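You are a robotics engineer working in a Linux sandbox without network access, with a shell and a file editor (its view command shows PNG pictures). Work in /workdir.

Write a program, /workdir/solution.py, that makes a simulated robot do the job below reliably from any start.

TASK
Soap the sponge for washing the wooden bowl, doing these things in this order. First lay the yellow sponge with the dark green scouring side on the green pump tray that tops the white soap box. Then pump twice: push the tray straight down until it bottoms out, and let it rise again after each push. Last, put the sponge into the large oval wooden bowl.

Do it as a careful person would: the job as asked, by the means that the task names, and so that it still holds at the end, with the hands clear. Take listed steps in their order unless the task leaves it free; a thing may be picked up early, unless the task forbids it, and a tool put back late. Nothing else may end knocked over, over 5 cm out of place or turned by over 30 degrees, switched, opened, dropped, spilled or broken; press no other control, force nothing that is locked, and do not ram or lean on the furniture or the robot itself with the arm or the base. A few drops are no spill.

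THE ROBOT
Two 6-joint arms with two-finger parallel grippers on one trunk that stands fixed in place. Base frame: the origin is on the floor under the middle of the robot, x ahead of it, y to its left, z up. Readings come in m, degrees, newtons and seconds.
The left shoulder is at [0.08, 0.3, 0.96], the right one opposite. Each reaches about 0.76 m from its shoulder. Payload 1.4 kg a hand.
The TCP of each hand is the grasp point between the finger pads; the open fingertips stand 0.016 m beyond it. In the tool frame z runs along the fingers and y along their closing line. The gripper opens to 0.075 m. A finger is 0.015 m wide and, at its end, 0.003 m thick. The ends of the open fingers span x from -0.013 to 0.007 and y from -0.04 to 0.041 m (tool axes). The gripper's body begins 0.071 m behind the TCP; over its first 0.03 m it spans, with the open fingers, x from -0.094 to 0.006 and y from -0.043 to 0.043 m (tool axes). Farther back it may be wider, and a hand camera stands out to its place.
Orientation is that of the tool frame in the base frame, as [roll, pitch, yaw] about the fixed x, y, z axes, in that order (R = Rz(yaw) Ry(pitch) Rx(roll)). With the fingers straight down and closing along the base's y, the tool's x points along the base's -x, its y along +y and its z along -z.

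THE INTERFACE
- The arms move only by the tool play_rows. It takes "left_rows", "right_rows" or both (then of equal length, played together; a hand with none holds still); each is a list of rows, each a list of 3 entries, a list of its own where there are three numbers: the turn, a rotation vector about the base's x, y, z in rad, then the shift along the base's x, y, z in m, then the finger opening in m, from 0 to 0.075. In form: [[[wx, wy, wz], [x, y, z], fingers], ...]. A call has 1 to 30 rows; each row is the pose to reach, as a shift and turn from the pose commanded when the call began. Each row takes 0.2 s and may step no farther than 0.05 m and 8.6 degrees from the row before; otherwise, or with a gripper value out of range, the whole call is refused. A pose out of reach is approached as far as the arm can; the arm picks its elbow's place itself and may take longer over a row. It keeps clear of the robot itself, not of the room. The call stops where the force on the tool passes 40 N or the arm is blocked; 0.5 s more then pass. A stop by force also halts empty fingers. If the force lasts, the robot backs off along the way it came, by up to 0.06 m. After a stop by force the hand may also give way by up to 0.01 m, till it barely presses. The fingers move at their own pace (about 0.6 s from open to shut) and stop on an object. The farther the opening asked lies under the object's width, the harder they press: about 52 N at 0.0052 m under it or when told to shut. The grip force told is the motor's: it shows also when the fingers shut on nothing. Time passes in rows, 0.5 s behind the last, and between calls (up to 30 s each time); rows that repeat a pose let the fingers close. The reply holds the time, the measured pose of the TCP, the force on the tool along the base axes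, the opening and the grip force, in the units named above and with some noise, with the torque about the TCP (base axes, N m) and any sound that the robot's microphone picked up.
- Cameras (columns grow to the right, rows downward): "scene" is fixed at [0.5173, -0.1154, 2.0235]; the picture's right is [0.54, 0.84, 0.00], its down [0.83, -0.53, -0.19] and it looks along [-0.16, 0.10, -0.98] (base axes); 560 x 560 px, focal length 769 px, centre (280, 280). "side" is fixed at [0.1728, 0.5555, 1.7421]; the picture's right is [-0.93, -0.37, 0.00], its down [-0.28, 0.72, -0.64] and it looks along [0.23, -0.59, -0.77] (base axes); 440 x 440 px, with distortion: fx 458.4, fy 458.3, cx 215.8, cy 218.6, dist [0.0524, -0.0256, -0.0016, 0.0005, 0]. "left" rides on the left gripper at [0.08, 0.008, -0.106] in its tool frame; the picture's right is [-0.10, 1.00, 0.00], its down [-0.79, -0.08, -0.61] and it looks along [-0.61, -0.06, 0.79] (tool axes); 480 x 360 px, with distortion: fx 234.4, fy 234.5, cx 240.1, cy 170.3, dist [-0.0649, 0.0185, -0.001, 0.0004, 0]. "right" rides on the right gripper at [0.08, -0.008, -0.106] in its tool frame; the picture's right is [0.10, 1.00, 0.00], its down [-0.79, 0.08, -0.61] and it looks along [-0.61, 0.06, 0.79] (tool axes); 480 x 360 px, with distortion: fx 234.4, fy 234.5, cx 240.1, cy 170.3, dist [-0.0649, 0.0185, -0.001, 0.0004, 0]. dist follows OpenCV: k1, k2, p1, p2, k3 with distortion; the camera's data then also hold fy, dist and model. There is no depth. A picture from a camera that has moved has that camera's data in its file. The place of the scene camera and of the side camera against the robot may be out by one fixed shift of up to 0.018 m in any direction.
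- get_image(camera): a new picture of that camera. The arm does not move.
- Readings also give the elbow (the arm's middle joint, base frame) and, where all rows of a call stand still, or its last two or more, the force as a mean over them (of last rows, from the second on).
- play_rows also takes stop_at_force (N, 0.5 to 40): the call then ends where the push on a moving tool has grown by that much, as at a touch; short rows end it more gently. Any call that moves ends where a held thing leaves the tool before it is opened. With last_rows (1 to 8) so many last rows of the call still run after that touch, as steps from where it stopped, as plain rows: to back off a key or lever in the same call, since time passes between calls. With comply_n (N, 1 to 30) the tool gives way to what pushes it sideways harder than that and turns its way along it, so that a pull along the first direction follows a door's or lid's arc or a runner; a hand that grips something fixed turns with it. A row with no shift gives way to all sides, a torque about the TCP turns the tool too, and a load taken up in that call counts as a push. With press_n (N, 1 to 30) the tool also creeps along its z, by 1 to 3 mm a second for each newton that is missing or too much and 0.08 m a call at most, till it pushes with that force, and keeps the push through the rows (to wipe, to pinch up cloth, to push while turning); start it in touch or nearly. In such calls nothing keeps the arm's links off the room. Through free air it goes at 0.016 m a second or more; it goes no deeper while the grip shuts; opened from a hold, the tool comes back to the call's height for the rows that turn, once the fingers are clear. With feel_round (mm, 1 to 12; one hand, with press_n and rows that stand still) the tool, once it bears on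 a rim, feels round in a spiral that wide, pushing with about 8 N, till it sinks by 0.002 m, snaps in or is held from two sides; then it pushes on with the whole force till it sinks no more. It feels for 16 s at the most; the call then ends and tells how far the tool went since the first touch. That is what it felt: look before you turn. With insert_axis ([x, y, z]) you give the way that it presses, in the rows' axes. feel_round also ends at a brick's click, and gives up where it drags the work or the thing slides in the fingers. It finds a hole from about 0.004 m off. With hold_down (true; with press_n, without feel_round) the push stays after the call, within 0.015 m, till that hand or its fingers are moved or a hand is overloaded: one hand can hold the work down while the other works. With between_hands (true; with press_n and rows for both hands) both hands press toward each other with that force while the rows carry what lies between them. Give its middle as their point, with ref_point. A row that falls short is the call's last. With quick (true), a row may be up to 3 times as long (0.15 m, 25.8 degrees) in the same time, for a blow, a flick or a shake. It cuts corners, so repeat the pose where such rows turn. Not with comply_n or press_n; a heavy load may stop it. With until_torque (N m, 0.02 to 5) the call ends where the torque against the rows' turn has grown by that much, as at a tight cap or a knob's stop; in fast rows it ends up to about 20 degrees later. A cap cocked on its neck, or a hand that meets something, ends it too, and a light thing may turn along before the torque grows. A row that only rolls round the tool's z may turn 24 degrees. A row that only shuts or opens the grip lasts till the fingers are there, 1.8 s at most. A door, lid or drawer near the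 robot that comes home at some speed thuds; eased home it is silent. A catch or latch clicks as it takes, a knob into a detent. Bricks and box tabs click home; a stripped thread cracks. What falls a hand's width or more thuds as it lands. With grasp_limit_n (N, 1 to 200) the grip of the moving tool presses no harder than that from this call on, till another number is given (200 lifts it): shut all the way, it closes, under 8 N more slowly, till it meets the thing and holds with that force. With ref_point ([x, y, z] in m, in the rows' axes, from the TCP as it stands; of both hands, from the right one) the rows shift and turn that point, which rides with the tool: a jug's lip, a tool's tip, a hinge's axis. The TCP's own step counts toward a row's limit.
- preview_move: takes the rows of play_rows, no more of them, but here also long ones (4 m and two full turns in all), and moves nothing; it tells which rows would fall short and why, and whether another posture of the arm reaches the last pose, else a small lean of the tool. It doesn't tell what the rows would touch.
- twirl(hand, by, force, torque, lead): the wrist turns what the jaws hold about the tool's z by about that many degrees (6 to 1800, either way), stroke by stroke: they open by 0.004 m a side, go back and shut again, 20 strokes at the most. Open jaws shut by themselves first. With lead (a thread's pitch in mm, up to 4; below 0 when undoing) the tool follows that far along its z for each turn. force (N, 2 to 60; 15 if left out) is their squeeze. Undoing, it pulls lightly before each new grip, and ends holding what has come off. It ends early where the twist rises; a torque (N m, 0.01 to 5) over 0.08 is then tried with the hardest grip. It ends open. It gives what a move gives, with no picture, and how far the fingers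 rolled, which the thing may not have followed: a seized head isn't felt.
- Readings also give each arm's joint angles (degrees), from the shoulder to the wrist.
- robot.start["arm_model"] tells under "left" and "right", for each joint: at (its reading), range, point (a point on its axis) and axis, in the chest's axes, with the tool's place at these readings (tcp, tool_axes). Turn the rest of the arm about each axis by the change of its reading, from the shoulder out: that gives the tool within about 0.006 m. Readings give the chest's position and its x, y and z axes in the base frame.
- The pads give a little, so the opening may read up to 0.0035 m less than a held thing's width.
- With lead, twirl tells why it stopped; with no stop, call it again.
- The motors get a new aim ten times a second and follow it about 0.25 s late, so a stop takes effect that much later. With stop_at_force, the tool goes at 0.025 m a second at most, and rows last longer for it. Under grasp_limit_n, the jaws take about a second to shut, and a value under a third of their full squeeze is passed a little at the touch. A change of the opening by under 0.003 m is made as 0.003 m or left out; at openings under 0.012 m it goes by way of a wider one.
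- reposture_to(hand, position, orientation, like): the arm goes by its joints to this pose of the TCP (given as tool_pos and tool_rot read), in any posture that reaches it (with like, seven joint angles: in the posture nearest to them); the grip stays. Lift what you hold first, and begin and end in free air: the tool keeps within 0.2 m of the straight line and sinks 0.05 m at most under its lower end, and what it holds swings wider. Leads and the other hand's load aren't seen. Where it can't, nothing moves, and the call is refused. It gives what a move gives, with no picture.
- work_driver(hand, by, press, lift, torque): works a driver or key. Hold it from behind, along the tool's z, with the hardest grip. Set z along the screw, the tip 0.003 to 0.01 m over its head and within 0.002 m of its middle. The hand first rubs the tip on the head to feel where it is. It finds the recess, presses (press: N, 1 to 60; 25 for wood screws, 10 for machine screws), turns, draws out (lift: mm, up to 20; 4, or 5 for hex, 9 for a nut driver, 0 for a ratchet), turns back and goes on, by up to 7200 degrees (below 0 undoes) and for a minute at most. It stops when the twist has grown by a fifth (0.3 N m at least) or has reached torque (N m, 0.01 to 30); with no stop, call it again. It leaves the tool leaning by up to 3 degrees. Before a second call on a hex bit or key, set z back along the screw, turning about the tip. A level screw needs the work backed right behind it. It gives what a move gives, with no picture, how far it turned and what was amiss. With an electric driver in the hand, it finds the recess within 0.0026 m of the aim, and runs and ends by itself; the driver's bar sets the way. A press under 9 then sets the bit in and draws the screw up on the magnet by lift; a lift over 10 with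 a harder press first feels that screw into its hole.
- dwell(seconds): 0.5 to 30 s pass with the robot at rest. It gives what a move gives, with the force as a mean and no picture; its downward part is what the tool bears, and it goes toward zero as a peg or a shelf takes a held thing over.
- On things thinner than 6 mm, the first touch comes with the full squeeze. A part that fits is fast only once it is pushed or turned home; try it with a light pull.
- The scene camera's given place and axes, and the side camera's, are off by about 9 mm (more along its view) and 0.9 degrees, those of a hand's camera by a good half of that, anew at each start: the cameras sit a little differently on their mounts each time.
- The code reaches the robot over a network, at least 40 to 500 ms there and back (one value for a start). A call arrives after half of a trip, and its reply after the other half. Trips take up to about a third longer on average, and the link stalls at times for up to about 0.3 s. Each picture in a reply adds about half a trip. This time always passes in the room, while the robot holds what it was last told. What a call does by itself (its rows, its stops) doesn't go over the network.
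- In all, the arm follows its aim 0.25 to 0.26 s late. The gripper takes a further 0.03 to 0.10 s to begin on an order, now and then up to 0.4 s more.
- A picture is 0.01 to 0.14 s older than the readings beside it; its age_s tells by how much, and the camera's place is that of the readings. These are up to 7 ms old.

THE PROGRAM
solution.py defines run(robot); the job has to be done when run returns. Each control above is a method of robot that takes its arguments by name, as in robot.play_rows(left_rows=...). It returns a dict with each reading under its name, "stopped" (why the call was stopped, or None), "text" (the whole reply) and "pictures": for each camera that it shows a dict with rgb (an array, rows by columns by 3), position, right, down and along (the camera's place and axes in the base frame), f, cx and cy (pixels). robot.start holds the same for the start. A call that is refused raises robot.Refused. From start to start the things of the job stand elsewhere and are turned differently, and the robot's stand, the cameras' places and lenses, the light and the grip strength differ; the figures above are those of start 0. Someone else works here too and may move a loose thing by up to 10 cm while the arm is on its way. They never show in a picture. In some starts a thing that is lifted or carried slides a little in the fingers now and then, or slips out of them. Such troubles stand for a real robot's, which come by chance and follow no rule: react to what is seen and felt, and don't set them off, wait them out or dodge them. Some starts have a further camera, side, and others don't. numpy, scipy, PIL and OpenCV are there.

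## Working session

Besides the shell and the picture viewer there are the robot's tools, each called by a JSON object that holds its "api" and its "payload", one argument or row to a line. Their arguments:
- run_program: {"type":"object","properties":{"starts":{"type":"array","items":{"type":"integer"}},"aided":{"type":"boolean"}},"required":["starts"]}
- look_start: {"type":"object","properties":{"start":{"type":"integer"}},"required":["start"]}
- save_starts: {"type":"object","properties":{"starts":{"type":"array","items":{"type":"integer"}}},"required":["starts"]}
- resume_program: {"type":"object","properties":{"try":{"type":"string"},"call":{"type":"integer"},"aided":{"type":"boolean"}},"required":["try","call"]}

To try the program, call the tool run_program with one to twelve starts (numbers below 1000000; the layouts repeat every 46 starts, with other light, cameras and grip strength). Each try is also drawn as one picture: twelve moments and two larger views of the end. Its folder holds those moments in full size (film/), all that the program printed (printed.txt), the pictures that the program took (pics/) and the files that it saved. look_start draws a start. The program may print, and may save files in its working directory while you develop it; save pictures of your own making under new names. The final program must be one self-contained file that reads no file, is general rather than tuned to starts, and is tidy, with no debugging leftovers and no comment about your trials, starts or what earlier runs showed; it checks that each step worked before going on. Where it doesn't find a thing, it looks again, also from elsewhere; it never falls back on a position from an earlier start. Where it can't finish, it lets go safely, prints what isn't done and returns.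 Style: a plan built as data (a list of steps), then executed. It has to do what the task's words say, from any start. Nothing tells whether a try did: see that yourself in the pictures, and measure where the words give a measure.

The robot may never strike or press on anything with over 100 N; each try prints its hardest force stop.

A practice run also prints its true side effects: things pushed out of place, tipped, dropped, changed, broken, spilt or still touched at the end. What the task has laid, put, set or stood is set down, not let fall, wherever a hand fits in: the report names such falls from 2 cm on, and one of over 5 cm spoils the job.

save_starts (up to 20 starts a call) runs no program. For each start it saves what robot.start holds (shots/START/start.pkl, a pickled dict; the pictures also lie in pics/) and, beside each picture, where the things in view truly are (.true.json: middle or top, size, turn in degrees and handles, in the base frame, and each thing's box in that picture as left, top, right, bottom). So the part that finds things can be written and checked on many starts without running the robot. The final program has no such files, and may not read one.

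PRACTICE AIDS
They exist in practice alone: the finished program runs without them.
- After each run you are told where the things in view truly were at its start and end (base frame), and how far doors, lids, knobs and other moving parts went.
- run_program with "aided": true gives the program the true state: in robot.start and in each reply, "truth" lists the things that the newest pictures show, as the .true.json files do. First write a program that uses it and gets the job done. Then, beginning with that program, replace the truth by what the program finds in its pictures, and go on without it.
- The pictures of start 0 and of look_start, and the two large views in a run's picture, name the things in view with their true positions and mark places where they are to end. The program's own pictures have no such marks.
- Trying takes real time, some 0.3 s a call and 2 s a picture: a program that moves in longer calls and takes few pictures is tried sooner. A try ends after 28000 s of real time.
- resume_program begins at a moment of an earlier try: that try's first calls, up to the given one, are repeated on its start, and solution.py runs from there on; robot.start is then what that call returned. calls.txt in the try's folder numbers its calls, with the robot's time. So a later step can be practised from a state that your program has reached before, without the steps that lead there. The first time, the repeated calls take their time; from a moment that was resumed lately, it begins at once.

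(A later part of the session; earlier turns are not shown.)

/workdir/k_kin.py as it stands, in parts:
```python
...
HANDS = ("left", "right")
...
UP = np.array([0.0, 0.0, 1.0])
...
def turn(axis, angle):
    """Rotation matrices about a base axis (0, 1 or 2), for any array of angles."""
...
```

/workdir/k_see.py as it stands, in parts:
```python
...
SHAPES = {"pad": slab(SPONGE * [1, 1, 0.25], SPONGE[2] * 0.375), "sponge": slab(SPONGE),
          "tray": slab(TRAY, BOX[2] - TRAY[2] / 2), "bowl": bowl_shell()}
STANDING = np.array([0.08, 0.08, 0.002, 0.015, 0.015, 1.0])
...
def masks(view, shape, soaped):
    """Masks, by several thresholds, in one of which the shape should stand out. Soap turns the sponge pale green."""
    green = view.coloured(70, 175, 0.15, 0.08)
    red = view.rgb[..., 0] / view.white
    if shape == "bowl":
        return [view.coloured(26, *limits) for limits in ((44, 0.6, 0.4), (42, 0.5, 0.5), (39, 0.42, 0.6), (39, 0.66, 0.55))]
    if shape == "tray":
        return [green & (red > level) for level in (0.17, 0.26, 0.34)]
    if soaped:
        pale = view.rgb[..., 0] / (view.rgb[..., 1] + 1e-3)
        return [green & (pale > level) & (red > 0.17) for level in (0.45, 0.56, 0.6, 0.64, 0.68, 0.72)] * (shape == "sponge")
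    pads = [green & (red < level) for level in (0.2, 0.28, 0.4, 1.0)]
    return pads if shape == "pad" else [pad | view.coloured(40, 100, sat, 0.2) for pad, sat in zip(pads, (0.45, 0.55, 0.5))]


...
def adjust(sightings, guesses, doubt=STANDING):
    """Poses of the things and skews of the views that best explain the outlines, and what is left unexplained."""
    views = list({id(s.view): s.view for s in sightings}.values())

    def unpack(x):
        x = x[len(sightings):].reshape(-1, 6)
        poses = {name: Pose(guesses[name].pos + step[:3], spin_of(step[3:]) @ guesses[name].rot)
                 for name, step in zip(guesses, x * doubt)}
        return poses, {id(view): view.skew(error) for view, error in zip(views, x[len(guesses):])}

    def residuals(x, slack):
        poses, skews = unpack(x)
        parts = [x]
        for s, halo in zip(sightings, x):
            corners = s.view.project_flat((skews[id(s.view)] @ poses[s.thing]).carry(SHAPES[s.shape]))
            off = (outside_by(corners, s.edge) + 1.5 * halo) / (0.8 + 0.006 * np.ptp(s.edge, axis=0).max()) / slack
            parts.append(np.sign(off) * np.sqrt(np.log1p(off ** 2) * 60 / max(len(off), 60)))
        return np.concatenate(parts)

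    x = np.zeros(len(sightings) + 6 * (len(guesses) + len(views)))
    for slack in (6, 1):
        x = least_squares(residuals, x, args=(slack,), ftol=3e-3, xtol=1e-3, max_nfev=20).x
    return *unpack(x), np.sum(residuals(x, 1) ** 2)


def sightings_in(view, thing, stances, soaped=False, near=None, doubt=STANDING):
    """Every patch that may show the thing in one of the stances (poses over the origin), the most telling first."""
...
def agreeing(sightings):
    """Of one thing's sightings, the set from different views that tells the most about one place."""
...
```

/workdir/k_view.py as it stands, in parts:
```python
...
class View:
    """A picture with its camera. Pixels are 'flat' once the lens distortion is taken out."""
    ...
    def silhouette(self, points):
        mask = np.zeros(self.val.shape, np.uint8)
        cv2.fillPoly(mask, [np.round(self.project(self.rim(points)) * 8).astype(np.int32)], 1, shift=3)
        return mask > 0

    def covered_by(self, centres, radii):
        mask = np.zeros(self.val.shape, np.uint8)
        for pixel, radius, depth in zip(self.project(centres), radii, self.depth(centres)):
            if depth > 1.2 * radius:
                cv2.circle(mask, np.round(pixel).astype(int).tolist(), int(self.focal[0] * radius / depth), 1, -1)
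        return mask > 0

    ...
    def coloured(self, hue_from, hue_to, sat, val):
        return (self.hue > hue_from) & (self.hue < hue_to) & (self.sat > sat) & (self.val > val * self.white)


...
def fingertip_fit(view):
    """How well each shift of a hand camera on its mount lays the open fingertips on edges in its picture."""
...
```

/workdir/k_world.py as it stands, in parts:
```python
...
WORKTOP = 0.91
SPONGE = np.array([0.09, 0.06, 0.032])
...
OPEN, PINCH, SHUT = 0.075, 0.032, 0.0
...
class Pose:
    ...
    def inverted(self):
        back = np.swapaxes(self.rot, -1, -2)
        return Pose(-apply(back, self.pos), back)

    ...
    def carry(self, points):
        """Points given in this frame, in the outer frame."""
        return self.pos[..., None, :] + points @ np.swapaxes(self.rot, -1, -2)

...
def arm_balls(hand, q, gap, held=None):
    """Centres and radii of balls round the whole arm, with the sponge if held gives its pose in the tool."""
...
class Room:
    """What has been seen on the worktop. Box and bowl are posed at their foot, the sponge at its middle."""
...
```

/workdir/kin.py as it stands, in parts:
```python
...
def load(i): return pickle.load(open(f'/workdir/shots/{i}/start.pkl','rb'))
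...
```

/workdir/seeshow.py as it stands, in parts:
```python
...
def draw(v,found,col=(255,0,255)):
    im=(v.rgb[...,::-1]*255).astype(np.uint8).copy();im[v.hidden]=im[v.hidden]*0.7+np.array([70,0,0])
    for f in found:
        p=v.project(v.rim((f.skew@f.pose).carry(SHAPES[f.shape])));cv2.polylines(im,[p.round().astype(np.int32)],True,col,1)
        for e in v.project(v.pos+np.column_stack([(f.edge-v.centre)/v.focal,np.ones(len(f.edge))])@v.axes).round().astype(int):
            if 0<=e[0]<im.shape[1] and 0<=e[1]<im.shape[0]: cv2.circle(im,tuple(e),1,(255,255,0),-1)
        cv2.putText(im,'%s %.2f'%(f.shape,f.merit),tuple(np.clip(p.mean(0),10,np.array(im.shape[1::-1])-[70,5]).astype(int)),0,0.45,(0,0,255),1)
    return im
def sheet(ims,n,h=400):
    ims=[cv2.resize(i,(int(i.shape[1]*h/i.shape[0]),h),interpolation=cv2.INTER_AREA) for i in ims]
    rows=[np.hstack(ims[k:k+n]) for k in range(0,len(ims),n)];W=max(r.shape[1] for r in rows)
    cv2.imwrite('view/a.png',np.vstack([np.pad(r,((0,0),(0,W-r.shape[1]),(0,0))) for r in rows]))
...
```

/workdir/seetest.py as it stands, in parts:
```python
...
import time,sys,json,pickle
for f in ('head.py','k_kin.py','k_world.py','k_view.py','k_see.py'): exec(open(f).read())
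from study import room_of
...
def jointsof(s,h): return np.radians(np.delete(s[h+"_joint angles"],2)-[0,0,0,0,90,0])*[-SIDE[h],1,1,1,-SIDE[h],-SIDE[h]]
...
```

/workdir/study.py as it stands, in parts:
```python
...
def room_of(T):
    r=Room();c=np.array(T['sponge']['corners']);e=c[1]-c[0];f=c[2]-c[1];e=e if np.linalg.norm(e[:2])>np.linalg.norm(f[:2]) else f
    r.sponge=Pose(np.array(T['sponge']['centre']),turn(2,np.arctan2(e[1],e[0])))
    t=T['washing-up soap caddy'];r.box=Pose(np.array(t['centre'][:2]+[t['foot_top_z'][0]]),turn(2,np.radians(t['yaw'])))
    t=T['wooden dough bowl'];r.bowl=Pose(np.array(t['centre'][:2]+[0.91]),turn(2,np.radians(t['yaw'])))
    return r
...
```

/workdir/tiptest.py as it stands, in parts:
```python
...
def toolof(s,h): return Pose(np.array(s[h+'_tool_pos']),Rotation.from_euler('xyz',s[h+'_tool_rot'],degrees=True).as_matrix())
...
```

```bash
cd /workdir && python - <<'E'
s=open('k_see.py').read()
s=s.replace("for slack in (6, 1):","for slack in (20, 5, 1):").replace("(0.2, 0.28, 0.4, 1.0)","(0.2, 0.28, 0.4, 0.6)")
s=s.replace("""for pad, sat in zip(pads, (0.45, 0.55, 0.5))]""","""for pad, sat in zip(pads, (0.45, 0.55, 0.5, 0.45))]""")
open('k_see.py','w').write(s)
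E
cat > k_eyes.py <<'E'


def camera_pose(picture):
    return Pose(np.array(picture["position"], float), np.array([picture["right"], picture["down"], picture["along"]]).T)


def looks_soaped(sighting):
    view = sighting.view
    whole = view.silhouette((sighting.skew @ sighting.pose).carry(SHAPES["sponge"])) & ~view.hidden
    pale = view.coloured(80, 175, 0.15, 0.35) & (view.rgb[..., 0] > 0.55 * view.rgb[..., 1]) & (view.rgb[..., 0] > 0.28 * view.white)
    return np.sum(whole & pale) > 0.7 * np.sum(whole)


class Eyes:
    """Takes pictures and keeps the room up to date from them."""

    def __init__(self, arms, room):
        self.arms, self.room = arms, room
        self.cameras = list(arms.state["pictures"])
        self.mount = {hand: arms.tool(hand).inverted() @ camera_pose(arms.state["pictures"][hand]) for hand in HANDS}
        self.mount_score = {hand: -20 * np.sum(MOUNT_SHIFTS ** 2, 1) for hand in HANDS}
        self.soaped = False
        self.overview = []

    def view(self, camera):
        arms = self.arms
        picture = arms.picture(camera)
        view = View(picture, camera_pose(picture) @ self.mount[camera].inverted() if camera in HANDS else None)
        if camera in HANDS:
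            if arms.opening(camera) > OPEN - 0.002:
                self.mount_score[camera] += np.maximum(fingertip_fit(view), 0) ** 2
            view.pos += view.tool.rot @ MOUNT_SHIFTS[self.mount_score[camera].argmax()]
        for hand in HANDS:
            centres, radii = arm_balls(hand, arms.joints(hand), arms.opening(hand), arms.held[hand])
            view.hidden |= view.covered_by(centres, radii + (0.002 if hand == camera else 0.015))
        return view

    def sponge_sightings(self, view, stances, near=None, doubt=STANDING):
        found = [s for soaped in {self.soaped, True} for s in sightings_in(view, "sponge", stances, soaped, near, doubt)
                 if looks_soaped(s) == soaped]
        return sorted(found, key=lambda s: -s.merit)

    def survey(self):
        """Find the things in the pictures of all cameras; tells which were seen."""
        self.overview = [self.view(camera) for camera in self.cameras]
        standing = [Pose(WORKTOP * UP, np.eye(3))]
        groups = {thing: agreeing([s for view in self.overview for s in sightings_in(view, thing, standing)])
                  for thing in ("box", "bowl")}
        stances = [Pose((WORKTOP + SPONGE[2] / 2) * UP, np.eye(3))]
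        groups["sponge"] = agreeing([s for view in self.overview for s in self.sponge_sightings(view, stances)])
        groups = {thing: group for thing, group in groups.items() if group}
        if groups:
            poses, skews, _ = adjust(sum(groups.values(), []), {thing: group[0].pose for thing, group in groups.items()})
            for thing, pose in poses.items():
                setattr(self.room, thing, pose)
        return set(groups)

    def close_up(self, hand, thing):
        """The thing's pose in terms of this arm's readings, or None where its camera does not find it."""
        known, view = getattr(self.room, thing), self.view(hand)
        stance = [Pose(known.pos * UP, turn(2, -known.yaw) @ known.rot)]
        if thing == "sponge":
            found = self.sponge_sightings(view, stance, known)
        else:
            found = sightings_in(view, thing, stance, near=known)
        if not found or found[0].merit < 0.25:
            return None
        best = found[0]
        self.last = best
        pose = best.pose
        if np.cos(pose.yaw - known.yaw) < 0:
            pose = Pose(pose.pos, turn(2, np.pi) @ pose.rot)
        if thing == "sponge":
            self.soaped = self.soaped or looks_soaped(best)
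        setattr(self.room, thing, Pose(pose.pos * [1, 1, 0], turn(2, pose.yaw)) @ stance[0])
        return best.skew @ pose
E
cat > closetest.py <<'E'
from seeshow import *
for f in ('k_eyes.py',): exec(open(f).read())
class FA:
    def __init__(s,st): s.state=st;s.held={h:None for h in HANDS}
    def tool(s,h): return toolof(s.state,h)
    def joints(s,h): return jointsof(s.state,h)
    def opening(s,h): return s.state[h+'_finger_gap']
    def picture(s,c): return s.pic
def truepose(T,n):
    r=room_of(T);return getattr(r,n)
if __name__=='__main__':
  ims=[]
  for d in sys.argv[1:]:
    L=pickle.load(open('runs/'+d+'/log.pkl','rb'));fa=FA(L[0][2]);room=Room();ey=Eyes(fa,room);T={};step=''
    for i,(n,k,r) in enumerate(L):
        for t in r.get('truth',[]): T[t['name']]=t
        if n=='mark': step=k[0]
        if n=='play_rows': fa.state=r
        if n=='get_image' and k['camera'] in HANDS and not step.startswith(('find','take')):
            h=k['camera'];fa.pic=r['pictures'][h];tp=truepose(T,'sponge')
            if 0.02<fa.opening(h)<0.05 or np.linalg.norm(fa.tool(h).pos-tp.pos)>0.15 or tp.pos[0]>0.7: continue
            room.sponge=tp;t=time.time();p=ey.close_up(h,'sponge')
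            if p is None: print(d,i,'NONE');ims.append(draw(ey.view(h),[]));continue
            w=np.degrees(Rotation.from_matrix(p.rot@tp.rot.T).as_rotvec())
            print(d,i,h[0],ey.last.shape,'%.2f'%ey.last.merit,'S' if looks_soaped(ey.last) else 'd',(p.pos-tp.pos)*1000,w,'dist %.0f'%(1000*np.linalg.norm(fa.tool(h).pos-tp.pos)),'%.1fs'%(time.time()-t))
            if ey.last.merit<0.6: ims.append(draw(ey.last.view,[ey.last]))
  if ims: sheet(ims[:16],4,300)
E
export OMP_NUM_THREADS=1; python closetest.py 008_start0 008_start22 009_start27
```

```text
008_start0 13 NONE
008_start0 18 r sponge 0.63 d [2.4 5.9 5.4] [-6.5 -3.4  2.4] dist 44 0.5s
008_start0 24 r sponge 0.67 d [0.1 5.3 5.8] [-3.3 -2.6  4.1] dist 12 0.3s
008_start0 38 r pad 0.81 d [-2.8 11.1 13.8] [ 1.7 -2.7  0.8] dist 21 0.8s
008_start0 40 r pad 0.75 d [ 1.3 11.7 16.3] [ 1.3 -2.5  0.5] dist 74 0.9s
008_start0 45 l pad 0.85 d [ 2.9 -3.7  6.6] [ 1.  -0.7  0. ] dist 73 0.6s
008_start0 54 l sponge 0.64 S [ 0.3 -3.6  3.5] [-0.1 -2.5 -0.6] dist 23 0.8s
008_start0 57 l sponge 0.75 S [ 3.2 -3.1  6.7] [ 1.  -0.8 -0.2] dist 77 0.2s
008_start0 60 l sponge 0.78 S [ 1.8 -3.3  7.7] [ 0.2 -0.6 -1.2] dist 67 0.1s
008_start0 65 l sponge 0.67 S [ 0.3 -3.5  3.7] [-0.1 -2.8 -0.5] dist 24 0.2s
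008_start0 68 l sponge 0.75 S [ 4.1 -1.8  6.6] [ 0.8 -1.2  0. ] dist 78 0.1s
008_start0 73 NONE
008_start0 75 NONE
008_start0 83 NONE
008_start22 11 l pad 0.90 d [-0.3 -1.9  8.7] [-0.   0.2 -2.1] dist 70 0.5s
008_start22 16 l pad 0.90 d [ 0.8 -0.6  8.4] [ 0.   0.2 -1.9] dist 43 0.5s
008_start22 20 l sponge 0.84 d [0.5 0.2 7.9] [ 0.3  0.3 -1.9] dist 11 0.9s
008_start22 34 l pad 0.86 d [1.9 0.3 4.6] [ 0.4 -0.3 -2.7] dist 16 0.4s
008_start22 36 l pad 0.73 d [3.1 2.  6.3] [ 1.2 -0.6 -2.2] dist 73 0.5s
008_start22 40 l pad 0.73 d [ 1.  -0.2  7.3] [ 0.7 -0.1 -2.3] dist 75 0.5s
008_start22 47 l sponge 0.56 S [1.3 0.4 5.9] [ 1.2  2.4 -1.1] dist 21 0.9s
008_start22 50 l sponge 0.71 S [ 1.6 -0.1  8.4] [ 3.   0.4 -1.1] dist 78 0.2s
008_start22 53 l sponge 0.68 S [ 0.5  1.7 11.4] [ 5.  -0.5 -0.2] dist 72 0.1s
008_start22 59 l sponge 0.67 S [1.6 0.8 7. ] [ 0.9  1.  -1.4] dist 25 0.2s
008_start22 62 l sponge 0.69 S [1.5 1.1 8.5] [ 3.   0.1 -1.3] dist 77 0.1s
008_start22 66 r sponge 0.69 S [-3.5  7.6 23.3] [ 3.2 -1.   0.1] dist 82 0.2s
008_start22 69 r sponge 0.75 S [-4.3  8.4 22.3] [ 3.1 -1.5  0.6] dist 59 0.2s
008_start22 73 r sponge 0.80 S [-6.2  7.7 19.6] [ 2.2 -0.1 -0. ] dist 31 0.2s
009_start27 13 l sponge 0.78 d [ -4.8 -10.   10.9] [-2.5  0.6 -1.8] dist 76 0.4s
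009_start27 18 l sponge 0.82 d [-3.8 -7.8 10.7] [-2.5  0.3 -1.6] dist 60 0.4s
009_start27 25 l pad 0.69 d [21.9 -4.9 -1.2] [-5.2 -3.  82.8] dist 22 0.4s
009_start27 37 l sponge 0.36 d [28.  -8.4  8. ] [-0.6  5.1 80.5] dist 28 0.6s
009_start27 39 l pad 0.78 d [ 0.9 -4.8 10.9] [-1.  -1.3 -1.8] dist 80 0.8s
009_start27 43 l pad 0.88 d [ 3.4 -2.4  8.9] [-1.8  0.1 -1.7] dist 73 0.8s
009_start27 50 l sponge 0.67 S [-1.6 -0.7  7.7] [-1.1  0.3 -2.8] dist 25 0.7s
009_start27 53 l sponge 0.75 S [ 2.1 -2.8  8.9] [-1.9 -0.6 -1.8] dist 75 0.2s
009_start27 56 l sponge 0.77 S [ 2.1 -3.6  9.1] [-1.8 -0.6 -1.9] dist 75 0.1s
009_start27 64 l sponge 0.66 S [-1.3 -1.3  7.9] [-1.1  0.6 -2.8] dist 24 0.2s
009_start27 67 l sponge 0.58 S [-4.  -0.7 14. ] [-1.2  0.6 -2.4] dist 79 0.1s
009_start27 72 r sponge 0.65 S [-2.5 -3.2  3.8] [0.4 1.8 0.4] dist 67 0.3s
009_start27 77 r sponge 0.45 S [-1.2 -3.7  3.3] [ 0.4 -0.5  0.6] dist 36 0.3s
009_start27 82 NONE
```

```bash
cd /workdir && ls && wc -l k_*.py head.py && cat head.py k_kin.py k_world.py
```

```text
an1.py
bowlfit.py
chroma.py
closetest.py
cols.py
devlog.py
dump.py
head.py
k_aided.py
k_eyes.py
k_job.py
k_kin.py
k_move.py
k_plan.py
k_see.py
k_view.py
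k_world.py
kin.py
lib0.py
mont.py
pics
pics.py
rect.py
runs
seeshow.py
seetest.py
shape.py
shots
solution.py
start0
stats.py
study.py
study2.py
study3.py
summ.py
survtest.py
tile.py
tipfit.py
tipref.pkl
tips.py
tiptest.py
view
   34 k_aided.py
   76 k_eyes.py
  234 k_job.py
   67 k_kin.py
  113 k_move.py
  136 k_plan.py
  143 k_see.py
  131 k_view.py
  131 k_world.py
   10 head.py
 1075 total
import functools
import itertools
from dataclasses import dataclass

import cv2
import numpy as np
from scipy import ndimage
from scipy.optimize import least_squares
from scipy.spatial.transform import Rotation

# ---------------------------------------------------------------- the arms
HANDS = ("left", "right")
SIDE = {"left": 1.0, "right": -1.0}
UP = np.array([0.0, 0.0, 1.0])
UPPER_ARM, FOREARM, WRIST_LINK = 0.264, 0.2522, 0.074
FOREARM_BEND = np.radians(13.76)
WRIST_IN_TOOL = np.array([-0.044, 0.0, -0.1663])
JOINT_LOW = np.radians([-100.0, -88.0, 16.0, -88.0, -88.0, -118.0])
JOINT_HIGH = np.radians([100.0, 118.0, 175.0, 88.0, 88.0, 118.0])


def arm_base(hand):
    return np.array([0.06, 0.3 * SIDE[hand], 0.96])


def turn(axis, angle):
    """Rotation matrices about a base axis (0, 1 or 2), for any array of angles."""
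    angle = np.asarray(angle, float)
    i, j = (axis + 1) % 3, (axis + 2) % 3
    m = np.zeros(angle.shape + (3, 3))
    m[..., axis, axis] = 1.0
    m[..., i, i] = m[..., j, j] = np.cos(angle)
    m[..., j, i] = np.sin(angle)
    m[..., i, j] = -np.sin(angle)
    return m


def apply(rot, vec):
    return np.einsum("...ij,...j->...i", rot, vec)


def tool_axes(heading, tilt, roll=0.0, spin=0.0):
    """Fingers down, leaning by tilt towards heading, rolled about that heading, spun about themselves."""
    return turn(2, heading) @ turn(0, roll) @ turn(1, np.pi - np.asarray(tilt)) @ turn(2, spin)


def forward(hand, q):
    """TCP, tool axes and the points shoulder, elbow, joint 4, wrist, joint 5 motor for joint angles q."""
    q = np.asarray(q, float)
    swing = turn(2, q[..., 0])
    shoulder = arm_base(hand) + 0.02 * swing[..., 0]
    elbow = shoulder + UPPER_ARM * (swing @ turn(1, q[..., 1]))[..., 2]
    joint4 = elbow + FOREARM * (swing @ turn(1, q[..., 1] + q[..., 2] - FOREARM_BEND))[..., 2]
    link = swing @ turn(1, q[..., 1] + q[..., 2] + q[..., 3])
    wrist = joint4 + WRIST_LINK * link[..., 2]
    rot = link @ turn(0, q[..., 4]) @ turn(2, q[..., 5])
    points = np.stack([shoulder, elbow, joint4, wrist, wrist - 0.06 * link[..., 0]], -2)
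    return wrist - apply(rot, WRIST_IN_TOOL), rot, points


def inverse(hand, pos, rot):
    """Joint angles for tool poses, and their least distance from a joint's end (negative: out of reach)."""
    wrist = pos + apply(rot, WRIST_IN_TOOL) - arm_base(hand)
    swing = np.arctan2(wrist[..., 1], wrist[..., 0])
    local = turn(2, -swing) @ rot
    pitch = np.arctan2(local[..., 0, 2], local[..., 2, 2]) % (2 * np.pi)
    side = -np.arcsin(np.clip(local[..., 1, 2], -1, 1))
    spin = np.arctan2(local[..., 1, 0], local[..., 1, 1])
    out = np.hypot(wrist[..., 0], wrist[..., 1]) - 0.02 - WRIST_LINK * np.sin(pitch)
    high = wrist[..., 2] - WRIST_LINK * np.cos(pitch)
    cosine = (out ** 2 + high ** 2 - UPPER_ARM ** 2 - FOREARM ** 2) / (2 * UPPER_ARM * FOREARM)
    bend = np.arccos(np.clip(cosine, -1, 1))
    lift = np.arctan2(out, high) - np.arctan2(FOREARM * np.sin(bend), UPPER_ARM + FOREARM * np.cos(bend))
    elbow = bend + FOREARM_BEND
    q = np.stack([swing, lift, elbow, pitch - lift - elbow, side, spin], -1)
    slack = np.minimum(q - JOINT_LOW, JOINT_HIGH - q).min(-1)
    return q, slack - np.maximum(cosine - 1, 0)
# ---------------------------------------------------------------- the things and the room
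WORKTOP = 0.91
SPONGE = np.array([0.09, 0.06, 0.032])
BOX = np.array([0.13, 0.09, 0.048])
TRAY = np.array([0.116, 0.076, 0.008])
BOWL = np.array([0.34, 0.233, 0.104])
BOWL_OUTSIDE = ([0.40, 0.52, 0.70, 0.82, 0.877, 0.935, 1.0], [0.0, 0.008, 0.02, 0.035, 0.055, 0.08, 0.104])
BOWL_INSIDE = ([0.0, 0.40, 0.52, 0.67, 0.77, 0.83, 0.89, 0.95], [0.010, 0.011, 0.016, 0.028, 0.042, 0.06, 0.082, 0.104])
FINGER_END = ((0.016, (-0.0075, 0.003), 0.0025), (-0.016, (-0.04, 0.0015), 0.0093))
OPEN, PINCH, SHUT = 0.075, 0.032, 0.0


@dataclass
class Pose:
    pos: np.ndarray
    rot: np.ndarray

    @property
    def yaw(self):
        return float(np.arctan2(self.rot[1, 0], self.rot[0, 0]))

    def __matmul__(self, other):
        return Pose(self.pos + apply(self.rot, other.pos), self.rot @ other.rot)

    def __getitem__(self, index):
        return Pose(self.pos[index], self.rot[index])

    def inverted(self):
        back = np.swapaxes(self.rot, -1, -2)
        return Pose(-apply(back, self.pos), back)

    def shifted(self, shift):
        return Pose(self.pos + shift, self.rot)

    def carry(self, points):
        """Points given in this frame, in the outer frame."""
        return self.pos[..., None, :] + points @ np.swapaxes(self.rot, -1, -2)

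    def local(self, points):
        return (points - self.pos) @ self.rot


def grid(*axes):
    return [a.ravel() for a in np.meshgrid(*axes, indexing="ij")]


def box_distance(points, half):
    over = np.abs(points) - half
    return np.linalg.norm(np.maximum(over, 0), axis=-1) + np.minimum(over.max(-1), 0)


def bowl_reach(points):
    """0 in the bowl's middle, 1 at its rim."""
    return np.hypot(points[..., 0] / BOWL[0], points[..., 1] / BOWL[1]) * 2


@functools.cache
def bowl_field(cell=0.0025):
    cells = np.moveaxis(np.indices((104, 84, 80)), 0, -1) * cell
    reach = bowl_reach(cells)
    solid = (reach <= 1) & (cells[..., 2] <= np.interp(reach, *BOWL_INSIDE))
    field = np.where(solid, 0.5 - ndimage.distance_transform_edt(solid), ndimage.distance_transform_edt(~solid) - 0.5)
    return field * cell, cell


def bowl_distance(points):
    field, cell = bowl_field()
    folded = np.concatenate([np.abs(points[..., :2]), points[..., 2:]], -1)
    return ndimage.map_coordinates(field, np.moveaxis(folded, -1, 0) / cell, order=1, mode="nearest")


def hand_balls(gap):
    """Balls (x, y, z, radius) round the hand and its camera; the radii allow for the wrist's play."""
    finger = [(-0.002, 0.002, 0.011, 0.005), (-0.003, 0.003, 0.0, 0.009), (-0.006, 0.005, -0.016, 0.013),
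              (-0.009, 0.008, -0.034, 0.018), (-0.013, 0.010, -0.055, 0.024)]
    balls = [(x, side * (gap / 2 + y), z, r) for x, y, z, r in finger for side in (-1, 1)]
    balls += [(x, y, -0.088, r) for x, r in ((-0.012, 0.027), (-0.045, 0.03), (-0.078, 0.03)) for y in (-0.03, 0.03)]
    balls += [(-0.044, 0, -0.125, 0.045), (0.012, 0, -0.122, 0.018), (0.036, 0, -0.119, 0.018),
              (0.06, 0, -0.116, 0.019), (0.085, 0, -0.113, 0.032)]
    return np.array(balls)


def sponge_balls():
    x, y = grid([-0.031, 0.0, 0.031], [-0.016, 0.016])
    return np.column_stack([x, y, 0 * x, np.full(len(x), SPONGE[2] / 2)])


def arm_balls(hand, q, gap, held=None):
    """Centres and radii of balls round the whole arm, with the sponge if held gives its pose in the tool."""
    pos, rot, joints = forward(hand, q)
    balls = hand_balls(gap)
    if held is not None:
        sponge = sponge_balls()
        balls = np.vstack([balls, np.column_stack([held.carry(sponge[:, :3]), sponge[:, 3]])])
    share = np.array([[0.5, 0.5, 0, 0, 0], [0, 1, 0, 0, 0], [0, 0.67, 0.33, 0, 0], [0, 0.33, 0.67, 0, 0],
                      [0, 0, 1, 0, 0], [0, 0, 0, 1, 0], [0, 0, 0, 0, 1]])
    centres = np.concatenate([Pose(pos, rot).carry(balls[:, :3]), share @ joints], -2)
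    return centres, np.concatenate([balls[:, 3], [0.04, 0.05, 0.04, 0.04, 0.05, 0.045, 0.045]])


class Room:
    """What has been seen on the worktop. Box and bowl are posed at their foot, the sponge at its middle."""

    def __init__(self):
        self.sponge = self.box = self.bowl = None
        self.others = []

    def right_end(self):
        """Tall furniture may stand beside the worktop: only as far as the bowl lies is the room known to be free."""
        if self.bowl is None:
            return -0.3
        return min(-0.3, self.bowl.pos[1] - np.hypot(*(self.bowl.rot[1, :2] * BOWL[:2] / 2)))

    def distance(self, points, hand, with_sponge=False):
        """From points on one arm to the worktop, the things, the furniture beside and above, and the other arm."""
        x, y, z = np.moveaxis(points, -1, 0)
        beside = np.stack([0.25 - x, y - self.right_end()], -1)
        above = np.stack([0.50 - x, 1.39 - z], -1)
        parked = np.stack([x - 0.24, y * SIDE[hand] + 0.22], -1)
        gaps = [z - WORKTOP] + [np.linalg.norm(np.maximum(v, 0), axis=-1) + np.minimum(v.max(-1), 0)
                                for v in (beside, above, parked)]
        if self.box is not None:
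            gaps.append(box_distance(self.box.local(points), BOX * [0.5, 0.5, 1]))
        if self.bowl is not None:
            gaps.append(bowl_distance(self.bowl.local(points)))
        if with_sponge and self.sponge is not None:
            gaps.append(box_distance(self.sponge.local(points), SPONGE / 2))
        for middle, radius in self.others:
            flat = np.hypot(x - middle[0], y - middle[1]) - radius
            gaps.append(np.hypot(np.maximum(flat, 0), np.maximum(z - WORKTOP - BOWL[2], 0)))
        return np.min(gaps, 0)
```

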